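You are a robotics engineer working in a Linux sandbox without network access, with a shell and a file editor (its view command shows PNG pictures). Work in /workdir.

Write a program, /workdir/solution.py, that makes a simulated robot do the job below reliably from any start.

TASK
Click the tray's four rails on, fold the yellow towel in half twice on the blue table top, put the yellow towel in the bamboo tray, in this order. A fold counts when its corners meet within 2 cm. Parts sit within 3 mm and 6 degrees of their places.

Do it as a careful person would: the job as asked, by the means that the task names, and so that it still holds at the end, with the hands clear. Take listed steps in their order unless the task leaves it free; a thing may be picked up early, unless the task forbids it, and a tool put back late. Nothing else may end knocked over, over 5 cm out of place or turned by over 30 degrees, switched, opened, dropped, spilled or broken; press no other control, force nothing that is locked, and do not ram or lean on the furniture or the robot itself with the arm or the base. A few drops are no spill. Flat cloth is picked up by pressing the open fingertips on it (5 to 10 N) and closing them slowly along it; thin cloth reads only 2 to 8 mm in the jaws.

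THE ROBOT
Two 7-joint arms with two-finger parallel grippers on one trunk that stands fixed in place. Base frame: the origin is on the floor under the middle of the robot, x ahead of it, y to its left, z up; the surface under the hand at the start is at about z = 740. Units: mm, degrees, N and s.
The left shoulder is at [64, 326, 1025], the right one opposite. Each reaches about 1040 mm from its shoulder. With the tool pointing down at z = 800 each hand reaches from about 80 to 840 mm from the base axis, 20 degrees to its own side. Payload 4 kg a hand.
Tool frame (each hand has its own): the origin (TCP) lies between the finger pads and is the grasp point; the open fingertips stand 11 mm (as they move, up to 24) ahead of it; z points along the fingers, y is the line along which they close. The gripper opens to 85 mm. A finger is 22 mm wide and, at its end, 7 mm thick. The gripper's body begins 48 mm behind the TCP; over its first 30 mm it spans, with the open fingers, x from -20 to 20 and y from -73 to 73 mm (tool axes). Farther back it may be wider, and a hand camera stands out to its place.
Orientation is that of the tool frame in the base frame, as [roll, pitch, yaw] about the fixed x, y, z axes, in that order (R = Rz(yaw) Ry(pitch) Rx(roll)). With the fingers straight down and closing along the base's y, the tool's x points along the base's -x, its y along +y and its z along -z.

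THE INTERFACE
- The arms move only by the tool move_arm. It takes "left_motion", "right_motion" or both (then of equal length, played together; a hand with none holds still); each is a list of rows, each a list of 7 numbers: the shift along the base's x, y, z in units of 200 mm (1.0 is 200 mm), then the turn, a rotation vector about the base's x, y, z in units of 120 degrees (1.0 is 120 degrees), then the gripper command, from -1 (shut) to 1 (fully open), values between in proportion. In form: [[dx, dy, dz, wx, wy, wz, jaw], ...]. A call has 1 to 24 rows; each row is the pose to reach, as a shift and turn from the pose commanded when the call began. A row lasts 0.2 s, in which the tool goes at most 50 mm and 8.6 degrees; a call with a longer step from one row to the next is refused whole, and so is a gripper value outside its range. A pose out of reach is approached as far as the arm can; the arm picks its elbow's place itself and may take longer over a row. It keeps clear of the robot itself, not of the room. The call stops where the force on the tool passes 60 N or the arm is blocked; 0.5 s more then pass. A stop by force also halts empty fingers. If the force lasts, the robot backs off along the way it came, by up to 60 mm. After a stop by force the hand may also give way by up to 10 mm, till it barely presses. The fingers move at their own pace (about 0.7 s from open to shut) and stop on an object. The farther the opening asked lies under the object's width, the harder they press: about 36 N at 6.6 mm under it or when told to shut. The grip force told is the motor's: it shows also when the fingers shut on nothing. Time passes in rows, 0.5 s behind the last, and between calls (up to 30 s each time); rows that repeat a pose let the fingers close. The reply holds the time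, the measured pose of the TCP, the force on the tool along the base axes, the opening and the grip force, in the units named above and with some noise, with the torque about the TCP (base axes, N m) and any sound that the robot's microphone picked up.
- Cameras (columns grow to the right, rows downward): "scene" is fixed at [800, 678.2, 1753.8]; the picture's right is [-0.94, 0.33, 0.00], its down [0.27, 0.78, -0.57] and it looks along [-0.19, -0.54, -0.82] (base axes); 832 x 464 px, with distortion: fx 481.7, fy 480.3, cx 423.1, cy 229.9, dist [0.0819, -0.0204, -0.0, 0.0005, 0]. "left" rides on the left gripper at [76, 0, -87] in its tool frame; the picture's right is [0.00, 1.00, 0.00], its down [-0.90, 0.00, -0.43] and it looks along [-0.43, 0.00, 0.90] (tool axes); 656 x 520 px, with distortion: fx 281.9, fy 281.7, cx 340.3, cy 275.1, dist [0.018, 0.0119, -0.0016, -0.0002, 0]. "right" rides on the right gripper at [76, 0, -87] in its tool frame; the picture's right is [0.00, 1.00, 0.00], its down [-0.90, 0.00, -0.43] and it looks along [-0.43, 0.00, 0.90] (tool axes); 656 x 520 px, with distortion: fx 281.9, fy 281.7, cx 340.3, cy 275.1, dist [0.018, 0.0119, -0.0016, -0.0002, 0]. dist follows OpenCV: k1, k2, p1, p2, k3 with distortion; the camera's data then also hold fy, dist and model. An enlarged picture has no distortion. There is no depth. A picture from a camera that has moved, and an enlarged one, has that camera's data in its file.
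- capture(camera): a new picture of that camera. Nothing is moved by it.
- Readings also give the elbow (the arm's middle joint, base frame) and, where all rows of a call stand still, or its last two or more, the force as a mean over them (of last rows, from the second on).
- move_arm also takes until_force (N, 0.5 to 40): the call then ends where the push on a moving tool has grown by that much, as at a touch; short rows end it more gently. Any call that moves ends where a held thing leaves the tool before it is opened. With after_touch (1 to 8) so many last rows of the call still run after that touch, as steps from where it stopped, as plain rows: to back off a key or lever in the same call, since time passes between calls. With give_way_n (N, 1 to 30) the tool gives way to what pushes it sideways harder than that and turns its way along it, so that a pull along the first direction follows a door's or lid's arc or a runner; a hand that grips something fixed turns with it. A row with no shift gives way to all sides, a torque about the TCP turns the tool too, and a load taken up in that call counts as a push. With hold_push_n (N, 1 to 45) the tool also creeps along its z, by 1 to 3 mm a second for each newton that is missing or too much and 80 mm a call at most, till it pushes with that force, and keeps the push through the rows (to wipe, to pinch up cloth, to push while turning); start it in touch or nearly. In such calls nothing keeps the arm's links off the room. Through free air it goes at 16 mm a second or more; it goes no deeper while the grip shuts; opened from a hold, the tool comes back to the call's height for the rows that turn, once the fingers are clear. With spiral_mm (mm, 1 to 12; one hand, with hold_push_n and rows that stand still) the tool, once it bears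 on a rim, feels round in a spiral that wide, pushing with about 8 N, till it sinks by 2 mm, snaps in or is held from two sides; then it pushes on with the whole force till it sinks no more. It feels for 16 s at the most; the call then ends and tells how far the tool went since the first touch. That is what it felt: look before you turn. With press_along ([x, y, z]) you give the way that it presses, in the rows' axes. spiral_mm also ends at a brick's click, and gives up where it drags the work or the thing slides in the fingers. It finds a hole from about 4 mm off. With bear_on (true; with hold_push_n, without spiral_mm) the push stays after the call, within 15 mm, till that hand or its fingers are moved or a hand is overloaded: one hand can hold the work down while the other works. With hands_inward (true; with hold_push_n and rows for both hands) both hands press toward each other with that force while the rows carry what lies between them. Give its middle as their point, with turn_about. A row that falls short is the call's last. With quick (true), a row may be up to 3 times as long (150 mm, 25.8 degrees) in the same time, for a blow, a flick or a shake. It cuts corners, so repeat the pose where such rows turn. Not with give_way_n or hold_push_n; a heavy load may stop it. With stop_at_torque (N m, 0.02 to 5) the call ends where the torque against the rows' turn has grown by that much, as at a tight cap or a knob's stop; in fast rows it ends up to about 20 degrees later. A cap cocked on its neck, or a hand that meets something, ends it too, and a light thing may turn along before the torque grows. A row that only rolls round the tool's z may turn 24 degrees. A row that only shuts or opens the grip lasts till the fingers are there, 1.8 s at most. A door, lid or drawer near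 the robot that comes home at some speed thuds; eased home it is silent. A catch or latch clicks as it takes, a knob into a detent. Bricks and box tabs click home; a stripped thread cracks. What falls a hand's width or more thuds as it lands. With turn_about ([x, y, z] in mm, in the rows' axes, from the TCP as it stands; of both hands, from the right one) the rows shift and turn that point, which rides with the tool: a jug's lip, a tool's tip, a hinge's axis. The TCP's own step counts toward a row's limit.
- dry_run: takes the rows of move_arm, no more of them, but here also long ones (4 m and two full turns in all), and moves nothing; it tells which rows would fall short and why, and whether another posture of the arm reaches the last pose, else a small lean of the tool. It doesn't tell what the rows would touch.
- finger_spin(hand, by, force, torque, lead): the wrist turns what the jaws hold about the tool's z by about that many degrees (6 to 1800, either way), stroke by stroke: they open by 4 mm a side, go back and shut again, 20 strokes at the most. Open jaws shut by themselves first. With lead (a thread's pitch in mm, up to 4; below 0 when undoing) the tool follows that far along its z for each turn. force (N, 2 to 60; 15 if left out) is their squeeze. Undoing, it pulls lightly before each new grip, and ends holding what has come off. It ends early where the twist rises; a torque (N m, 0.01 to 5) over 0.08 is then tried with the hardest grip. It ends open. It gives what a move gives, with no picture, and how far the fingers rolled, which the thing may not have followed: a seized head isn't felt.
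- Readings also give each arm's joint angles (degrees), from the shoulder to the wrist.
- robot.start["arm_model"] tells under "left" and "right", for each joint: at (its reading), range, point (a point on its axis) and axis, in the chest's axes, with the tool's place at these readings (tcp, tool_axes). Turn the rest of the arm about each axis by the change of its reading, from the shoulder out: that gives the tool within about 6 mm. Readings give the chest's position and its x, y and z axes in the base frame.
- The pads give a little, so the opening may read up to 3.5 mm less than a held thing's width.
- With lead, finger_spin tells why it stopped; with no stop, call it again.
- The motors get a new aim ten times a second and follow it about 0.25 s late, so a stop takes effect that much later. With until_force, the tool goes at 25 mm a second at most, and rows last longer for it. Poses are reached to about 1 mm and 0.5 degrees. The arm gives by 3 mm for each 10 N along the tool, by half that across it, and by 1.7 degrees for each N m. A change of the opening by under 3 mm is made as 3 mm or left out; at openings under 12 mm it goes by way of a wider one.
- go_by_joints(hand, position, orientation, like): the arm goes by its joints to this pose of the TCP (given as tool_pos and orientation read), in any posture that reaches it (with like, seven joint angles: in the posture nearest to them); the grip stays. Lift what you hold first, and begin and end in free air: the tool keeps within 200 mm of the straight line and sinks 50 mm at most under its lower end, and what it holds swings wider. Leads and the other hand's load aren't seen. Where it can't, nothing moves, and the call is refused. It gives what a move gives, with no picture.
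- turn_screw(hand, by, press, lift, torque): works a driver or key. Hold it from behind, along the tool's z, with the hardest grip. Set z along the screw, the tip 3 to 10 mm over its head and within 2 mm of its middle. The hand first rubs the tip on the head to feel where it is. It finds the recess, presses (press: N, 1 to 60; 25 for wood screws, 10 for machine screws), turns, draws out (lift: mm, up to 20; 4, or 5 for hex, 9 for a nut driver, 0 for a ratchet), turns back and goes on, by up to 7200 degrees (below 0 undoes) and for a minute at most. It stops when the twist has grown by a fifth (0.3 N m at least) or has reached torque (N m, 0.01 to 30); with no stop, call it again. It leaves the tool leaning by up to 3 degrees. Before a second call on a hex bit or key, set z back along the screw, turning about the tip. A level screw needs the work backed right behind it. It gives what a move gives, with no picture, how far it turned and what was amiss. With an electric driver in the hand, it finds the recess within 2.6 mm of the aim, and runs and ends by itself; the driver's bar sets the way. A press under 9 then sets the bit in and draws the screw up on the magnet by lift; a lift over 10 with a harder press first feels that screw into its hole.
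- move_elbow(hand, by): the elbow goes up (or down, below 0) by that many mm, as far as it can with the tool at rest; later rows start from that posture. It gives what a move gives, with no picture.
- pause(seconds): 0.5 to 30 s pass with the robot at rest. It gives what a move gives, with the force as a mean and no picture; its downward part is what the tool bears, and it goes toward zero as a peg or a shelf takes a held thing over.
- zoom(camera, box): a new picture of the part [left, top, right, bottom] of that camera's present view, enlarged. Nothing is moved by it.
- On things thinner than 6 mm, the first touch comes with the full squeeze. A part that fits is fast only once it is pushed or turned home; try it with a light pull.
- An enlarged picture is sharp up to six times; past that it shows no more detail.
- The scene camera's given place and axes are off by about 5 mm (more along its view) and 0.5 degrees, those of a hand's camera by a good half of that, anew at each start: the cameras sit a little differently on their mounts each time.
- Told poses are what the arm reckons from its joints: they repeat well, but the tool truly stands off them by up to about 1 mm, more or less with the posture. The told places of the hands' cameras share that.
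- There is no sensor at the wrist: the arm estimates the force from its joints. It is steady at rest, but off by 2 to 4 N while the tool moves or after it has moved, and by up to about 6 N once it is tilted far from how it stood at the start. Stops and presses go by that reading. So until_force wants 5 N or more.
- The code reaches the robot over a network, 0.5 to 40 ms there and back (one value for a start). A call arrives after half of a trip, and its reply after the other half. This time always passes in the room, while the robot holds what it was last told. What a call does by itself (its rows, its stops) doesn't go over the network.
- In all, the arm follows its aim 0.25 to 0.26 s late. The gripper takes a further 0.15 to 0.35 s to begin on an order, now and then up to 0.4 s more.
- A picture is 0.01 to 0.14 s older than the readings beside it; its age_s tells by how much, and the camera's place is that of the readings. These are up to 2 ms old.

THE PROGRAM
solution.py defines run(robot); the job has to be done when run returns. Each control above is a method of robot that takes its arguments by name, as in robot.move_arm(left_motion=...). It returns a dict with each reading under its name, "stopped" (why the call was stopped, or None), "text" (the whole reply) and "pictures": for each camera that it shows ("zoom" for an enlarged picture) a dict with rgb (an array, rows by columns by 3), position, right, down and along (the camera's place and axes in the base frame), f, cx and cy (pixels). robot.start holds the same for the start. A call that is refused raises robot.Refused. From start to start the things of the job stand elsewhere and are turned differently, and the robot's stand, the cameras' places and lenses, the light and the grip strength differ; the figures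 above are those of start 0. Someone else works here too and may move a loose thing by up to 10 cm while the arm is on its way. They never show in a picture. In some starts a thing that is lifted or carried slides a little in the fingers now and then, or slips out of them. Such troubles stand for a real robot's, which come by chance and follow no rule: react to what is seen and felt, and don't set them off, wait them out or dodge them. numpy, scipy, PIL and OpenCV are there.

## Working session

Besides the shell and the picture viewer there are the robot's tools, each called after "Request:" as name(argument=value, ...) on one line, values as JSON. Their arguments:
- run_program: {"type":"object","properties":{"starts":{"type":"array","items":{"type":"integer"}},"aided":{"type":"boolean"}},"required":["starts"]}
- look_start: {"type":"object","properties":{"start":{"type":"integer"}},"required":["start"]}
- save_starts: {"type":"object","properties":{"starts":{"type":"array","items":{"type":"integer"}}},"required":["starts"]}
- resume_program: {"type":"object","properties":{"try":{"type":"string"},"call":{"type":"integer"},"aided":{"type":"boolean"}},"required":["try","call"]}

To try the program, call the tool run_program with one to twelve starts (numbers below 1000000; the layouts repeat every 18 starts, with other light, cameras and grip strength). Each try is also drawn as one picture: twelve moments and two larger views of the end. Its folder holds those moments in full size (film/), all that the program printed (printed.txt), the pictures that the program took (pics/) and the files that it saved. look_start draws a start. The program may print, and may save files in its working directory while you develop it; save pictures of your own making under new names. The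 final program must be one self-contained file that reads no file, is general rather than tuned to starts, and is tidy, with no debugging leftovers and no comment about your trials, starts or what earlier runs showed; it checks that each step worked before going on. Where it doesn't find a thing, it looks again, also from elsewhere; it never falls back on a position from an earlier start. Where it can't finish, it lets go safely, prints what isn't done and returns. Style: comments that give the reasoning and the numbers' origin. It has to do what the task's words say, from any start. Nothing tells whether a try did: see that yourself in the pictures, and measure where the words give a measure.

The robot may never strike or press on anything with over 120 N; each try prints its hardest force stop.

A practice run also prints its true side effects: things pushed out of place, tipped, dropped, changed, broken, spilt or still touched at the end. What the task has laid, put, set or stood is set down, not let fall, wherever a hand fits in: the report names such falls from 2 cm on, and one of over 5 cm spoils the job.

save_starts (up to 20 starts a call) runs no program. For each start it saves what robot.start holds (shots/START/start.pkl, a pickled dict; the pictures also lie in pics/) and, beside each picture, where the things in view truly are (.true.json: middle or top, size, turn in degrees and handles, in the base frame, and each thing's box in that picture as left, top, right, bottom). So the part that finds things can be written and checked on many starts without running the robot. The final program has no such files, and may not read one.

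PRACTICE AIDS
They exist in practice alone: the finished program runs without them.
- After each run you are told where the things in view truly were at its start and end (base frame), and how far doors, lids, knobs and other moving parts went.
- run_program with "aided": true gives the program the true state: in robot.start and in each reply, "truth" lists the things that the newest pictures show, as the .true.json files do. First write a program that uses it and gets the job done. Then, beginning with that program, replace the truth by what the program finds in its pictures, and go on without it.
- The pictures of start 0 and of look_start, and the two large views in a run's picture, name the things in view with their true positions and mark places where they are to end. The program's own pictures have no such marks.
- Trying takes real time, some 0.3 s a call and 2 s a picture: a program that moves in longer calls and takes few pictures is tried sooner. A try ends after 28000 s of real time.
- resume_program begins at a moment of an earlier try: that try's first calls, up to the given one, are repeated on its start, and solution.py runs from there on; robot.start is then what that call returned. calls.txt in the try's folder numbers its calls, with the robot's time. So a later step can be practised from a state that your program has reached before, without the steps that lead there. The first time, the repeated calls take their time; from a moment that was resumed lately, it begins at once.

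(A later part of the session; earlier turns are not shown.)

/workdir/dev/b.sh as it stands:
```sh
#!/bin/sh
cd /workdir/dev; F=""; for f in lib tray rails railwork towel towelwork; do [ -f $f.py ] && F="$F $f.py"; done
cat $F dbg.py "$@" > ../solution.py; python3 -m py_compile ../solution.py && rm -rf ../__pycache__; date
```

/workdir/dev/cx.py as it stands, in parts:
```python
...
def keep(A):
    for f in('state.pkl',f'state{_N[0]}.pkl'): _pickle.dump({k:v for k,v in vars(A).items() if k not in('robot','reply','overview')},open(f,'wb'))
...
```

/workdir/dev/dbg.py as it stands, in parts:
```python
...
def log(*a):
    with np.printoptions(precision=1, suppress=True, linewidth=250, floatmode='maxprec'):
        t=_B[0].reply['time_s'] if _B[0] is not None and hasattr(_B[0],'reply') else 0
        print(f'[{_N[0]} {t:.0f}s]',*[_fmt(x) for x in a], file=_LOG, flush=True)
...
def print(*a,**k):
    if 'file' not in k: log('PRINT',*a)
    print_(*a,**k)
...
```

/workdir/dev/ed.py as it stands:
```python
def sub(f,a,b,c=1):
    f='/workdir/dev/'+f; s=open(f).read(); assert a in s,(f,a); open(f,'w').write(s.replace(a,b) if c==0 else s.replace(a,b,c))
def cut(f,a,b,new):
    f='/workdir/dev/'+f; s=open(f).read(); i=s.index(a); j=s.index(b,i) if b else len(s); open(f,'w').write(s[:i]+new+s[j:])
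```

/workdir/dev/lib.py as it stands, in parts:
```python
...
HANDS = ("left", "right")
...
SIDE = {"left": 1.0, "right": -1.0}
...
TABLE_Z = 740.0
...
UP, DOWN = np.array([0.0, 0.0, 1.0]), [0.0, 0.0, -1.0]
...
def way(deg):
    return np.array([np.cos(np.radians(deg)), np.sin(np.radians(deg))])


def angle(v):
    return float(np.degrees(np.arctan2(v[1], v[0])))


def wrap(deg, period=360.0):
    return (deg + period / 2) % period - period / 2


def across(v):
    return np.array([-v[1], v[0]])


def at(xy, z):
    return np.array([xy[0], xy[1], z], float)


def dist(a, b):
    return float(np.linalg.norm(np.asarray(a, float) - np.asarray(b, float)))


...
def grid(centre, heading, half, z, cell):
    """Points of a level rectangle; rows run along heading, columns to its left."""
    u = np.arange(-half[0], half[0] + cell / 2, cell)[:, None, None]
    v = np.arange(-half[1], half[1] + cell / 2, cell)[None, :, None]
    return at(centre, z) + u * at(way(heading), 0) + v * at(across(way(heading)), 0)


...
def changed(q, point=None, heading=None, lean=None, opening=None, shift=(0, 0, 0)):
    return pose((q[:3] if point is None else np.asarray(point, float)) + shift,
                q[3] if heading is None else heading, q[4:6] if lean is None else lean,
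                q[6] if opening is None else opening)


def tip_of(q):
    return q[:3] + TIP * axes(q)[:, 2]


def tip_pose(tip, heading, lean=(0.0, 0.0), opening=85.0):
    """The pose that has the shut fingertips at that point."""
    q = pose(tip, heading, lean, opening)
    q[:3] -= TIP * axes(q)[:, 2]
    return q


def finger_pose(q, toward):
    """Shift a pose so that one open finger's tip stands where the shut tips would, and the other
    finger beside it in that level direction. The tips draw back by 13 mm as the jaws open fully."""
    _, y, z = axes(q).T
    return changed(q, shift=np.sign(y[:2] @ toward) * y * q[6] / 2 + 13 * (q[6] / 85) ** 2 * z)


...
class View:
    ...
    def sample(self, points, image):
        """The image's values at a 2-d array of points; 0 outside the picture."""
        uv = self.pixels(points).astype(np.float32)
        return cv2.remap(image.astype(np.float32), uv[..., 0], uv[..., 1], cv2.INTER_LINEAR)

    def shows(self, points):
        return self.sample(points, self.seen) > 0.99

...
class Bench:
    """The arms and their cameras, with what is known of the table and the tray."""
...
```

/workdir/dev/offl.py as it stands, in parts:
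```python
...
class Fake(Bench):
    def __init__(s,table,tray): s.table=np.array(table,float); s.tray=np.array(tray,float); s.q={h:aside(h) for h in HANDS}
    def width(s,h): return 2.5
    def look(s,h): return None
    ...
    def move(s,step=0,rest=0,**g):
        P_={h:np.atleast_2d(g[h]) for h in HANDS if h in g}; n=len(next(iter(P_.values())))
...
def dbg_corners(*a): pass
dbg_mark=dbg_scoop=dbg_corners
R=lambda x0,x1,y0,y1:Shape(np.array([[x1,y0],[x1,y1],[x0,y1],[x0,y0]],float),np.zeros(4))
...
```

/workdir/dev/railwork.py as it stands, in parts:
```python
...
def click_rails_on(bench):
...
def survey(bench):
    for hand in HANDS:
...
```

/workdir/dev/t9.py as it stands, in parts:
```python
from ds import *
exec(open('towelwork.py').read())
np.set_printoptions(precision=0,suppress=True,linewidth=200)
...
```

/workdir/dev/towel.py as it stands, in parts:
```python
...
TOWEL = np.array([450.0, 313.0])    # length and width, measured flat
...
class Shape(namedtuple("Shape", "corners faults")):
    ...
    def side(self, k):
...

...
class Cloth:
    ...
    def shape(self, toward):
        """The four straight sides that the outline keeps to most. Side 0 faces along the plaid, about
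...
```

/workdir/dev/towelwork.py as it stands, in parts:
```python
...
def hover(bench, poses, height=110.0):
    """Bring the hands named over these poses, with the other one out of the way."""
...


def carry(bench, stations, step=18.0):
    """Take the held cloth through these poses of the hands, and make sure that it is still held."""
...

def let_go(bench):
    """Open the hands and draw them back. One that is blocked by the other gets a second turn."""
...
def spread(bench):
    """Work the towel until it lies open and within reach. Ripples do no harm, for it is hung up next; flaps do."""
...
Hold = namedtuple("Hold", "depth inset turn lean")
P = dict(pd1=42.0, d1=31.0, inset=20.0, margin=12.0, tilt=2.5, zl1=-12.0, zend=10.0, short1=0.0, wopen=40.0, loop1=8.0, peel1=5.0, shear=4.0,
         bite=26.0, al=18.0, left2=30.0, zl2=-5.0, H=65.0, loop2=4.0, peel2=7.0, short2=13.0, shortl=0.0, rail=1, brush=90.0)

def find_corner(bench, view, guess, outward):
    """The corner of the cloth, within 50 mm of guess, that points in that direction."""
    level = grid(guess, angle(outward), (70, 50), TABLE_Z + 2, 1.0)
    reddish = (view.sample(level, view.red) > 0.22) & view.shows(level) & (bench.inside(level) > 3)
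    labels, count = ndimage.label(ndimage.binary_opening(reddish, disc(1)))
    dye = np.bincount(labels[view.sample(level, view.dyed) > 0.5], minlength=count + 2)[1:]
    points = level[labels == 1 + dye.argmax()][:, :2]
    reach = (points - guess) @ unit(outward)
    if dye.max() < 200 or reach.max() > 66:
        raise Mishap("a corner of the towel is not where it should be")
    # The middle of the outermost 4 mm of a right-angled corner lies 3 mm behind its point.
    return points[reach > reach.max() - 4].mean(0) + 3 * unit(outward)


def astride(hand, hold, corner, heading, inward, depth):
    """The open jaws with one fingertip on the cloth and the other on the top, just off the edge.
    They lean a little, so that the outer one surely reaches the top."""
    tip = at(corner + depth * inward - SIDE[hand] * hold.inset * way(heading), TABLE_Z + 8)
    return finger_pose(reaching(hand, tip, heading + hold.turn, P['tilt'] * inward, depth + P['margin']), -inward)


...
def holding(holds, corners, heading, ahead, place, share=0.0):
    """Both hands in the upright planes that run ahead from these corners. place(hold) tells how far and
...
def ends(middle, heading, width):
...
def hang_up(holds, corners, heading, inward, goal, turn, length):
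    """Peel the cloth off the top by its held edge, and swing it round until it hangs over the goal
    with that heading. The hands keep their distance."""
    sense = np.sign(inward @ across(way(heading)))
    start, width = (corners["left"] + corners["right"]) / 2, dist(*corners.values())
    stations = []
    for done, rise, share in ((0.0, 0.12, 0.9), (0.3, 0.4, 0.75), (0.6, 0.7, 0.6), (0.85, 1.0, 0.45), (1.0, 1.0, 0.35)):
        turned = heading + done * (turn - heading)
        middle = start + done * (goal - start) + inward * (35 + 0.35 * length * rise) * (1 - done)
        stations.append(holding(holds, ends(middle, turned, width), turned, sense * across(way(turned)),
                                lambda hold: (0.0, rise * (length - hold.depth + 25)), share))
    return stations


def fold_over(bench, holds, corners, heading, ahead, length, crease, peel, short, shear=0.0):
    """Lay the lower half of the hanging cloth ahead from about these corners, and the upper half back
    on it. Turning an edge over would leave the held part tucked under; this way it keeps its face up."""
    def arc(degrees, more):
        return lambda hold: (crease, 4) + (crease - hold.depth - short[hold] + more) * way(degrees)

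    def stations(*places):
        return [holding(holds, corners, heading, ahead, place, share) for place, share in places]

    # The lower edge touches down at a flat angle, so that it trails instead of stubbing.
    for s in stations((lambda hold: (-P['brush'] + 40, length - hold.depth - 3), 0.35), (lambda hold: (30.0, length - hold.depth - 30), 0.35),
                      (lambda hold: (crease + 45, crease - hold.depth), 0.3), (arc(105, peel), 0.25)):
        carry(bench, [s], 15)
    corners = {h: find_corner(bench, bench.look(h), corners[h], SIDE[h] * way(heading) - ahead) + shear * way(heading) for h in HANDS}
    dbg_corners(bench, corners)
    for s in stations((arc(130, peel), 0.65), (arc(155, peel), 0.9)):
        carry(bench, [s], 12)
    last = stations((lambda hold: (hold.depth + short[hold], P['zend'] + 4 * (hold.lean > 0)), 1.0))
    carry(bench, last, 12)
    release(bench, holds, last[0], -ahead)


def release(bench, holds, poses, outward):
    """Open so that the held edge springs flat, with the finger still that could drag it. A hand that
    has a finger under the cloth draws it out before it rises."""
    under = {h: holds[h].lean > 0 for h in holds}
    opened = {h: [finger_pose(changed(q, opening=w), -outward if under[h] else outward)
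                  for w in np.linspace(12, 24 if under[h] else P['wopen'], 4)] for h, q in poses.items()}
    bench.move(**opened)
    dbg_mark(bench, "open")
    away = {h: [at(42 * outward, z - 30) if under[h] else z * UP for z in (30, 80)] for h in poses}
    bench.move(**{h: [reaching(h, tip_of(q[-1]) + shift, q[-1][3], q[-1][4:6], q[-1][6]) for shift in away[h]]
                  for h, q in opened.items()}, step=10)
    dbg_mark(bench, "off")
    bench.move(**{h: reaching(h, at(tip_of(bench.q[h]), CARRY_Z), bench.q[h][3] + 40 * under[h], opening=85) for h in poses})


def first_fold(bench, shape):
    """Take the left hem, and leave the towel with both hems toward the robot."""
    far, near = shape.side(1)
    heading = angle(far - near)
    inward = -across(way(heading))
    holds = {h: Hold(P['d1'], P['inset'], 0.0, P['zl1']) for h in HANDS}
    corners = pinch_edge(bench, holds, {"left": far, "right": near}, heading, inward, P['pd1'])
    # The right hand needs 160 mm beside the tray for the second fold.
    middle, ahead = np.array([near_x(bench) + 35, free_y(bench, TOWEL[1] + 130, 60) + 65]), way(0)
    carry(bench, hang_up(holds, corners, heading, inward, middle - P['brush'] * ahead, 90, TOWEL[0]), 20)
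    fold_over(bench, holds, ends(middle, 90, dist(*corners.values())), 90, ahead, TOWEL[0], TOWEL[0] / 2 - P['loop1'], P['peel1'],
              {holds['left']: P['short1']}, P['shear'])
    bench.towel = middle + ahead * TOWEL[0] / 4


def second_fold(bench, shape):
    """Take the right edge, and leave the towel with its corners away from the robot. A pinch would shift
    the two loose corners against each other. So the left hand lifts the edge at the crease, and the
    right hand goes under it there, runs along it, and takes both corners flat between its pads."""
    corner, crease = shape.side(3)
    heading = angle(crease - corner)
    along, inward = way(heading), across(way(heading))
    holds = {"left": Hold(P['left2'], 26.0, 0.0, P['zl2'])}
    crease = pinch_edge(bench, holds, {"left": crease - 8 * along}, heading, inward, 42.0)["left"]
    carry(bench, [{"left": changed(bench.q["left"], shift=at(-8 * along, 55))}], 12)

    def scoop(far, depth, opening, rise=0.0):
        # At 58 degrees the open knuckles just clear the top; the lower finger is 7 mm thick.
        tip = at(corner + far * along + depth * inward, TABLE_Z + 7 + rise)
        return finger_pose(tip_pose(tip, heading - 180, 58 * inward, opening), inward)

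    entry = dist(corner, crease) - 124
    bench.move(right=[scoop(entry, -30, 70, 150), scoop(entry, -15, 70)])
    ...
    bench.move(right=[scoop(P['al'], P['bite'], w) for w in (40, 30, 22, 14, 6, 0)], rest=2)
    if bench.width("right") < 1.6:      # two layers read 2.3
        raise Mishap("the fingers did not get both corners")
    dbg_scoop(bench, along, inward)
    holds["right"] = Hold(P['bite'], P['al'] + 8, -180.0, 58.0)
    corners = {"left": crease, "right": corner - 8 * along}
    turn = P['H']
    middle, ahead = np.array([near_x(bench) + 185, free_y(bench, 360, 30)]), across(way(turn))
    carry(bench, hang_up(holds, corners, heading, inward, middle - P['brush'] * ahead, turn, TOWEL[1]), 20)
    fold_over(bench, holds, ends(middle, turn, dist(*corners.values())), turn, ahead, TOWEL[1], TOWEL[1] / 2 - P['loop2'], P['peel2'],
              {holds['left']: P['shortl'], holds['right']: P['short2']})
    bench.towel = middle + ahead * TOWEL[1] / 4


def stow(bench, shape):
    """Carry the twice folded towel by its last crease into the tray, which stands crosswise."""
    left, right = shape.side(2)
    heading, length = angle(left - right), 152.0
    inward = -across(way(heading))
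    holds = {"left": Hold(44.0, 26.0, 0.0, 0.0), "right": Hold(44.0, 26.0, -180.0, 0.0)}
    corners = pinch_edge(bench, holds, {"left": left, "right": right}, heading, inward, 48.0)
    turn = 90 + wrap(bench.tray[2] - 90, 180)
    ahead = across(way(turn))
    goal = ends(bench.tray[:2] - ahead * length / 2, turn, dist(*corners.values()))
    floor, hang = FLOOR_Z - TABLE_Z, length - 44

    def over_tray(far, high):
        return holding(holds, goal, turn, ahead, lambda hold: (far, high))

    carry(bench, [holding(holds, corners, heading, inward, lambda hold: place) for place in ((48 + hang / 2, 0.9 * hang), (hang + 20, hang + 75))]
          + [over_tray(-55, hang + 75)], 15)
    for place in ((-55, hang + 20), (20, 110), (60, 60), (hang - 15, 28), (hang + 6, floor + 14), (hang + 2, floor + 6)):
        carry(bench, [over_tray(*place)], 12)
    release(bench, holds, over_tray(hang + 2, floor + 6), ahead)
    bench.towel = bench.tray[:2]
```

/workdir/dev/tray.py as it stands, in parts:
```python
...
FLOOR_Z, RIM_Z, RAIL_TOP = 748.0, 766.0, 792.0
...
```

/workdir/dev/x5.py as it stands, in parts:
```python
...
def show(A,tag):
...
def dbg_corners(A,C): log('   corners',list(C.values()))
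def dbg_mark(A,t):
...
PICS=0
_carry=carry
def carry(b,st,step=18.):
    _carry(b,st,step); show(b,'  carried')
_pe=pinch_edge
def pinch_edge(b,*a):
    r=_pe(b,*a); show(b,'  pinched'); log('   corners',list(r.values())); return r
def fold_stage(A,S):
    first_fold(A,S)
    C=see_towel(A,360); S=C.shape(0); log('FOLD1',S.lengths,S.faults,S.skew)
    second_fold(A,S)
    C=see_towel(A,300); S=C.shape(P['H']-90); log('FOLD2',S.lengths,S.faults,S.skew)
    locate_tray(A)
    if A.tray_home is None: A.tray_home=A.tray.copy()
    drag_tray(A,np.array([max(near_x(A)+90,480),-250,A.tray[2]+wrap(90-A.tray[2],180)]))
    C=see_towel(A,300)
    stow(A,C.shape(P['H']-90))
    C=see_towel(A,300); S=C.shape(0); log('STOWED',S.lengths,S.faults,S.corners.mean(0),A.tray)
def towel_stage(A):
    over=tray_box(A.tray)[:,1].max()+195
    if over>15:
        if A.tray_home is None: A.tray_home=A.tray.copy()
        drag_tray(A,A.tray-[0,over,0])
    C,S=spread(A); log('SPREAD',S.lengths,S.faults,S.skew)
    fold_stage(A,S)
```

```bash
cd /workdir/dev; cat > /tmp/e.py <<'E'
exec(open('ed.py').read())
cut('towelwork.py','P = dict(','\n\n\ndef find_corner','''P = dict(pd1=42.0, d1=38.0, inset=20.0, margin=12.0, tilt=2.5, zl1=-12.0, zend=10.0, short1=2.0, wopen=40.0, shear=4.0, push=0.0,
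         bite=26.0, al=18.0, left2=36.0, zl2=-5.0, H=65.0, short2=13.0, shortl=0.0, brush=40.0, brush2=90.0, lift=70.0,
         peel1=(128, 0.87), peel2=(128, 0.9), trials=[], lap=20.0, span=80.0)''')
sub('towelwork.py','''def astride(''','''def find_crease(view, guess, ahead):
    """How far beyond guess the cloth ends in that direction."""
    level = grid(guess, angle(ahead), (60, 15), TABLE_Z + 6, 1.0)
    blue = (view.sample(level, view.red) < 0.22) & view.shows(level)
    return float(np.median(np.where(blue.any(0), blue.argmax(0), 120))) - 60


def astride(''')
cut('towelwork.py','def fold_over(','def release(','''def fold_over(bench, holds, corners, heading, ahead, length, peels, short, brush, shear=0.0):
    """Lay the lower half of the hanging cloth ahead from about these corners, and the upper half back
    on it. Turning an edge over would leave the held part tucked under; this way it keeps its face up."""
    crease, planned = length / 2 - 3, corners

    def go(place, share, step=15):
        station = holding(holds, corners, heading, ahead, lambda hold: place(hold.depth, crease - hold.depth, hold), share)
        carry(bench, [station], step)
        return station

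    for k, (degrees, taut) in enumerate(peels):
        corners = planned
        if k:
            go(lambda d, top, hold: (crease - 0.4 * top, top), 0.3, 20)
            go(lambda d, top, hold: (100, length - d - 30), 0.3, 25)
            go(lambda d, top, hold: (-brush, length - d + 35), 0.35, 25)
        # The lower edge touches down at a flat angle, so that it trails instead of stubbing.
        go(lambda d, top, hold: (40 - brush, length - d + 2), 0.35)
        go(lambda d, top, hold: (80, length - d - 25), 0.35)
        go(lambda d, top, hold: (crease + 45, top), 0.3)
        go(lambda d, top, hold: (crease + 5, top - 2), 0.3)
        corners = {h: find_corner(bench, bench.look(h), corners[h], SIDE[h] * way(heading) - ahead) + shear * way(heading) for h in HANDS}
        dbg_corners(bench, corners)
        go(lambda d, top, hold: (crease, 0) + taut * top * way(degrees), 0.6, 12)
        go(lambda d, top, hold: (d + short[hold] + 0.27 * top, 0.3 * top), 0.9, 12)
        views = {h: bench.look(h) for h in HANDS}
        lengths = [crease + find_crease(views[h], corners[h] + crease * ahead - SIDE[h] * 35 * way(heading), ahead) for h in HANDS]
        last = go(lambda d, top, hold: (d + short[hold], P['zend'] + 4 * (hold.lean > 0)), 1.0, 12)
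        dbg_trial(bench, (degrees, taut), lengths, corners)
    release(bench, holds, last, -ahead)


''')
sub('towelwork.py','''    dbg_mark(bench, "open")
''','''    dbg_mark(bench, "open")
    if P['push'] and not any(under.values()):
        for h, q in poses.items():
            opened[h].append(finger_pose(tip_pose(tip_of(q) + at(P['push'] * outward, 0), q[3], (0, 0), P['wopen']), outward))
        bench.move(**{h: opened[h][-1] for h in poses}, step=6)
''')
sub('towelwork.py','''TOWEL[0], TOWEL[0] / 2 - P['loop1'], P['peel1'],
              {holds['left']: P['short1']}, P['shear'])''','''TOWEL[0], P['trials'] + [P['peel1']],
              {holds['left']: P['short1']}, P['brush'], P['shear'])''')
sub('towelwork.py','''middle - P['brush'] * ahead, turn, TOWEL[1]), 20)''','''middle - P['brush2'] * ahead, turn, TOWEL[1]), 20)''')
sub('towelwork.py','''TOWEL[1], TOWEL[1] / 2 - P['loop2'], P['peel2'],
              {holds['left']: P['shortl'], holds['right']: P['short2']})''','''TOWEL[1], [P['peel2']],
              {holds['left']: P['shortl'], holds['right']: P['short2']}, P['brush2'])''')
sub('towelwork.py',"shift=at(-8 * along, 55)","shift=at(-8 * along, P['lift'])")
sub('towelwork.py',"rise * (length - hold.depth + 25)","rise * (length - hold.depth + 30)")
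cut('towelwork.py','def stow(',None,'''def stow(bench, shape):
    """Carry the twice folded towel into the tray, which stands crosswise. The hands pinch up a ridge of all
    four layers right behind the corners, so that these can't shift, and draw it flat again in the tray."""
    lap, span, length = P['lap'], P['span'], TOWEL[1] / 2
    holds = {h: Hold(lap, 26.0, 0.0, 0.0) for h in HANDS}
    corners = dict(zip(("right", "left"), shape.side(0)))
    heading = angle(corners["left"] - corners["right"])

    def jaws(far, high, opening=0.0):
        inward = across(way(heading))
        shut = holding(holds, corners, heading, inward, lambda hold: (far, high))
        return {h: finger_pose(changed(q, opening=opening), inward) for h, q in shut.items()}

    def stroke(openings, push):     # the finger by the corners stands still
        bench.move(**{h: bench.q[h] for h in HANDS}, rest=6, hold_push_n=push)
        inward = at(across(way(heading)), 0)
        bench.move(**{h: [changed(bench.q[h], opening=w, shift=inward * (w - bench.width(h)) / 2) for w in openings]
                      for h in HANDS}, rest=2, hold_push_n=push)

    hover(bench, jaws(lap, 14, span), 70)
    bench.move(**jaws(lap, 14, span))
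    stroke(np.linspace(span - 4, 0, 16), 8)
    free, floor = length - lap - span, FLOOR_Z - TABLE_Z
    stations = [jaws(lap + 10, 40), jaws(lap + 30, 150)]
    carry(bench, stations, 15)
    width, heading = dist(*corners.values()), 90 + wrap(bench.tray[2] - 90, 180)
    corners = ends(bench.tray[:2] - across(way(heading)) * length / 2, heading, width)
    carry(bench, [jaws(135, 150)], 20)
    for far, high in ((135, free + 30), (105, free - 3), (lap - 8, lap + 10), (lap + 5, 13), (lap, 11)):
        carry(bench, [jaws(far, floor + high)], 12)
    stroke(np.linspace(10, span, 15), 5)
    dbg_mark(bench, "open")
    bench.move(**{h: changed(bench.q[h], shift=110 * UP) for h in HANDS}, step=15)
    bench.towel = bench.tray[:2]
''')
sub('offl.py','dbg_mark=dbg_scoop','def find_crease(*a): return 0\ndbg_trial=dbg_mark=dbg_scoop')
sub('offl.py',"def width(s,h): return 2.5","def width(s,h): return max(2.5,s.q[h][6])")
sub('x5.py','''PICS=0
''','''PICS=0
def dbg_trial(A,p,L,C): log('TRIAL',p,'crease',L,'corners',list(C.values())); show(A,'  down')
''')
sub('x5.py','''    _carry(b,st,step); show(b,'  carried')''','''    _carry(b,st,step)
    if VERB[0] and (len(st)>1 or VERB[0]>1): show(b,'  carried')
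VERB=[1]''')
sub('x5.py','''    second_fold(A,S)
''','''    VERB[0]=2
    second_fold(A,S)
''')
E
python3 /tmp/e.py; python3 offl.py | cut -c1-130 | awk 'NR>8' | sed -n '1,22p;34,200p'
cat > m3.py <<'E'
def layout(robot):
    L=_pickle.load(open('/workdir/dev/layouts.pkl','rb')); t=[t for t in robot.start['truth'] if 'bamboo' in t['name'] and 'centre' in t]
    return min(L,key=lambda k:dist(L[k][1],t[0]['centre'][:2])+abs(wrap(L[k][2]-t[0]['yaw'],180))/3) if t else 0
def run(robot):
    global PICS; PICS=1
    A = Bench(robot)
    try:
        k=layout(robot); v=VARIANTS[k%len(VARIANTS)]; P.update(COMMON); P.update(v)
        survey(A)
        click_rails_on(A)
        log('RAILS DONE',k,v); keep(A)
        towel_stage(A)
    except Exception as e:
        log('FAILED',_tb.format_exc()[-500:])
E
cat > var.py <<'E'
COMMON=dict(trials=[(128,.96),(110,.98),(110,.88),(140,.8)])
VARIANTS=[dict(),dict(zl1=-25.,zend=8.,wopen=50.,push=18.),dict(zl1=0.,zend=20.,wopen=50.)]
E
python3 -c "
import pickle; d=pickle.load(open('layouts.pkl','rb')); print(sorted(d)); s=pickle.load(open('../shots/1/start.pkl','rb')); print(s.keys())"
```

```text
 441  252 442 h  76 l -1   0 sp628 b106 r  87 |  377  -12 442 h  76 l -2   4 sp656 b106 r  33 gap 274
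 385  261 442 h  90 l -2   0 sp596 b105 r 100 |  385  -11 442 h  90 l -1   2 sp661 b106 r  46 gap 274
 425  261 414 h  90 l -4   0 sp605 b103 r  99 |  425  -11 414 h  90 l -2   1 sp670 b106 r  50 gap 273
 505  261 387 h  90 l -4   0 sp640 b102 r  97 |  505  -11 387 h  90 l  0   2 sp692 b105 r  55 gap 273
 692  261 184 h  90 l -3   0 sp692 b 90 r  95 |  692  -11 184 h  90 l  5   4 sp701 b 82 r  64 gap 274
 652  261 182 h  90 l -3   0 sp654 b 82 r  95 |  652  -11 182 h  90 l  0   1 sp701 b 88 r  62 gap 273
 548  265 126 h  90 l -7   0 sp557 b 66 r  96 |  548   -7 126 h  90 l -7   0 sp638 b 77 r  59 gap 273
 514  265  55 h  90 l-10   0 sp526 b 58 r  95 |  514   -7  55 h  90 l-10   0 sp611 b 68 r  60 gap 273
 465  265  10 h  90 l-12   0 sp477 b 47 r  95 |  465   -7  10 h  90 l-12   0 sp570 b 58 r  60 gap 273
 459  265  10 h  90 l-12   0 sp471 b 47 r  95 |  459   -7  10 h  90 l-12   0 sp565 b 58 r  60 gap 273
 454  265  11 h  90 l-12   0 sp466 b 46 r  95 |  454   -7  11 h  90 l-12   0 sp561 b 57 r  60 gap 273
 449  265  11 h  90 l-12   0 sp462 b 46 r  95 |  449   -7  11 h  90 l-12   0 sp558 b 57 r  60 gap 273
 444  265  11 h  90 l-12   0 sp457 b 45 r  95 |  444   -7  11 h  90 l-12   0 sp554 b 56 r  59 gap 273
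 444  265  41 h  90 l-12   0 sp461 b 49 r  96 |  444   -7  41 h  90 l-12   0 sp557 b 60 r  59 gap 273
 444  265  91 h  90 l-12   0 sp473 b 57 r  96 |  444   -7  91 h  90 l-12   0 sp567 b 66 r  58 gap 273
 444  265 125 h  90 l  0   0 sp423 b 46 r  99 |  444   -7 125 h  90 l  0   0 sp526 b 56 r  50 gap 273
F2
 615  -15  71 h   0 l  0   2 sp667 b 72 r  33 |  400 -400 256 h   0 l  0   0 sp459 b 68 r  12 gap 428
 615  -15   1 h   0 l  0   2 sp658 b 64 r  33 |  400 -400 256 h   0 l  0   0 sp459 b 68 r  12 gap 427
 615  -15   1 h   0 l  0   2 sp658 b 64 r  33 |  400 -400 256 h   0 l  0   0 sp459 b 68 r  12 gap 427
 615   11   1 h   0 l  0   2 sp644 b 62 r  32 |  400 -400 256 h   0 l  0   0 sp459 b 68 r  12 gap 451
 607   11  71 h   0 l  0   2 sp646 b 68 r  32 |  400 -400 256 h   0 l  0   0 sp459 b 68 r  12 gap 447
 538  141 252 h  65 l  1   0 sp582 b 74 r  86 |  466  -14 262 h-115 l-18   8 sp640 b 95 r-142 gap 172
 431  191 117 h  65 l  1   0 sp417 b 43 r  84 |  358   35 127 h-115 l-15   7 sp525 b 63 r-145 gap 172
 467  174 115 h  65 l  1   0 sp453 b 46 r  85 |  395   19 125 h-115 l-15   7 sp542 b 66 r-142 gap 172
 531  145  83 h  65 l  2  -1 sp501 b 45 r  85 |  463  -12  90 h-115 l-31  14 sp622 b 85 r-129 gap 173
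 549  136  35 h  65 l  4  -1 sp502 b 38 r  85 |  472  -16  38 h-115 l-47  22 sp678 b101 r-126 gap 172
 578  123  10 h  65 l  4  -2 sp527 b 38 r  85 |  503  -31  14 h-115 l-47  27 sp698 b105 r-123 gap 174
 584  120  10 h  65 l  4  -2 sp533 b 39 r  85 |  499  -30  18 h-115 l-47  27 sp694 b104 r-123 gap 174
 588  118  10 h  65 l  4  -2 sp537 b 39 r  86 |  498  -29  20 h-115 l-47  27 sp693 b104 r-123 gap 174
 592  116   9 h  65 l  4  -2 sp542 b 40 r  86 |  497  -29  21 h-115 l-47  27 sp692 b104 r-123 gap 174
 597  114   8 h  65 l  4  -2 sp547 b 40 r  86 |  496  -28  23 h-115 l-47  27 sp690 b103 r-123 gap 174
 597  114  38 h  65 l  4  -2 sp551 b 44 r  86 |  534  -46  23 h-115 l-44  29 sp706 b106 r-123 gap 180
 597  114  88 h  65 l  4  -2 sp561 b 51 r  86 |  534  -46  73 h-115 l-42  30 sp695 b105 r-122 gap 180
 597  114 125 h  65 l  0   0 sp599 b 65 r  86 |  534  -46 125 h -75 l  0   0 sp574 b 61 r-105 gap 172
ST
 556  133  72 h  65 l  0   0 sp542 b 52 r  86 |  484  -22  72 h  65 l  0   0 sp532 b 50 r  29 gap 172
 556  133   2 h  65 l  0   0 sp531 b 43 r  86 |  484  -22   2 h  65 l  0   0 sp520 b 41 r  29 gap 172
 556  133   2 h  65 l  0   0 sp531 b 43 r  86 |  484  -22   2 h  65 l  0   0 sp520 b 41 r  29 gap 172
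 592  116   2 h  65 l  0   0 sp571 b 48 r  86 |  520  -39   2 h  65 l  0   0 sp541 b 44 r  32 gap 172
 583  120  40 h  65 l  0   0 sp566 b 51 r  86 |  511  -35  40 h  65 l  0   0 sp540 b 48 r  31 gap 171
 565  129 150 h  65 l  0   0 sp574 b 64 r  86 |  493  -26 150 h  65 l  0   0 sp559 b 62 r  30 gap 172
 423 -164 150 h  90 l  0   0 sp639 b 73 r 143 |  423 -336 150 h  90 l  0   0 sp410 b 49 r  91 gap 172
 423 -164  94 h  90 l  0   0 sp624 b 65 r 143 |  423 -336  94 h  90 l  0   0 sp386 b 38 r  91 gap 172
 453 -164  61 h  90 l  0   0 sp635 b 64 r 141 |  453 -336  61 h  90 l  0   0 sp404 b 35 r  91 gap 172
 546 -164  38 h  90 l  0   0 sp692 b 74 r 135 |  546 -336  38 h  90 l  0   0 sp490 b 41 r  91 gap 172
 533 -164  21 h  90 l  0   0 sp682 b 70 r 136 |  533 -336  21 h  90 l  0   0 sp474 b 37 r  91 gap 172
 538 -164  19 h  90 l  0   0 sp685 b 70 r 135 |  538 -336  19 h  90 l  0   0 sp479 b 38 r  91 gap 172
 538 -164  19 h  90 l  0   0 sp685 b 70 r 135 |  538 -336  19 h  90 l  0   0 sp479 b 38 r  91 gap 172
 499 -164  19 h  90 l  0   0 sp659 b 65 r 138 |  499 -336  19 h  90 l  0   0 sp440 b 33 r  91 gap 172
 499 -164 129 h  90 l  0   0 sp679 b 79 r 138 |  499 -336 129 h  90 l  0   0 sp470 b 51 r  91 gap 172
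[0, 1, 2, 3, 4, 5, 6, 7, 8, 9, 10, 11, 12, 13, 14, 15, 16, 17]
dict_keys(['stopped', 'text', 'time_s', 'left_tool_pos', 'left_orientation', 'left_ft_force', 'left_wrist_torque', 'left_grip_width', 'left_finger_force', 'left_joint angles', 'left_elbow', 'right_tool_pos', 'right_orientation', 'right_ft_force', 'right_wrist_torque', 'right_grip_width', 'right_finger_force', 'right_joint angles', 'right_elbow', 'chest position', 'chest axes', 'pictures', 'arm_model'])
```

```bash
cd /workdir/dev; cat > /tmp/e.py <<'E'
exec(open('ed.py').read())
sub('x5.py','''    C,S=spread(A); log('SPREAD',S.lengths,S.faults,S.skew)
    fold_stage(A,S)''','''    while 1:
        C,S=spread(A); log('SPREAD',S.lengths,S.faults,S.skew)
        try: return fold_stage(A,S)
        except Mishap as e:
            log('MISHAP',_tb.format_exc()[-330:].replace('\\n',' '))
            if A.reply['time_s']>800: raise
            let_go(A); P['trials']=[]''')
E
python3 /tmp/e.py; ./b.sh cx.py x5.py var.py m3.py
```

```text
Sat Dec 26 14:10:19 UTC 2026
```

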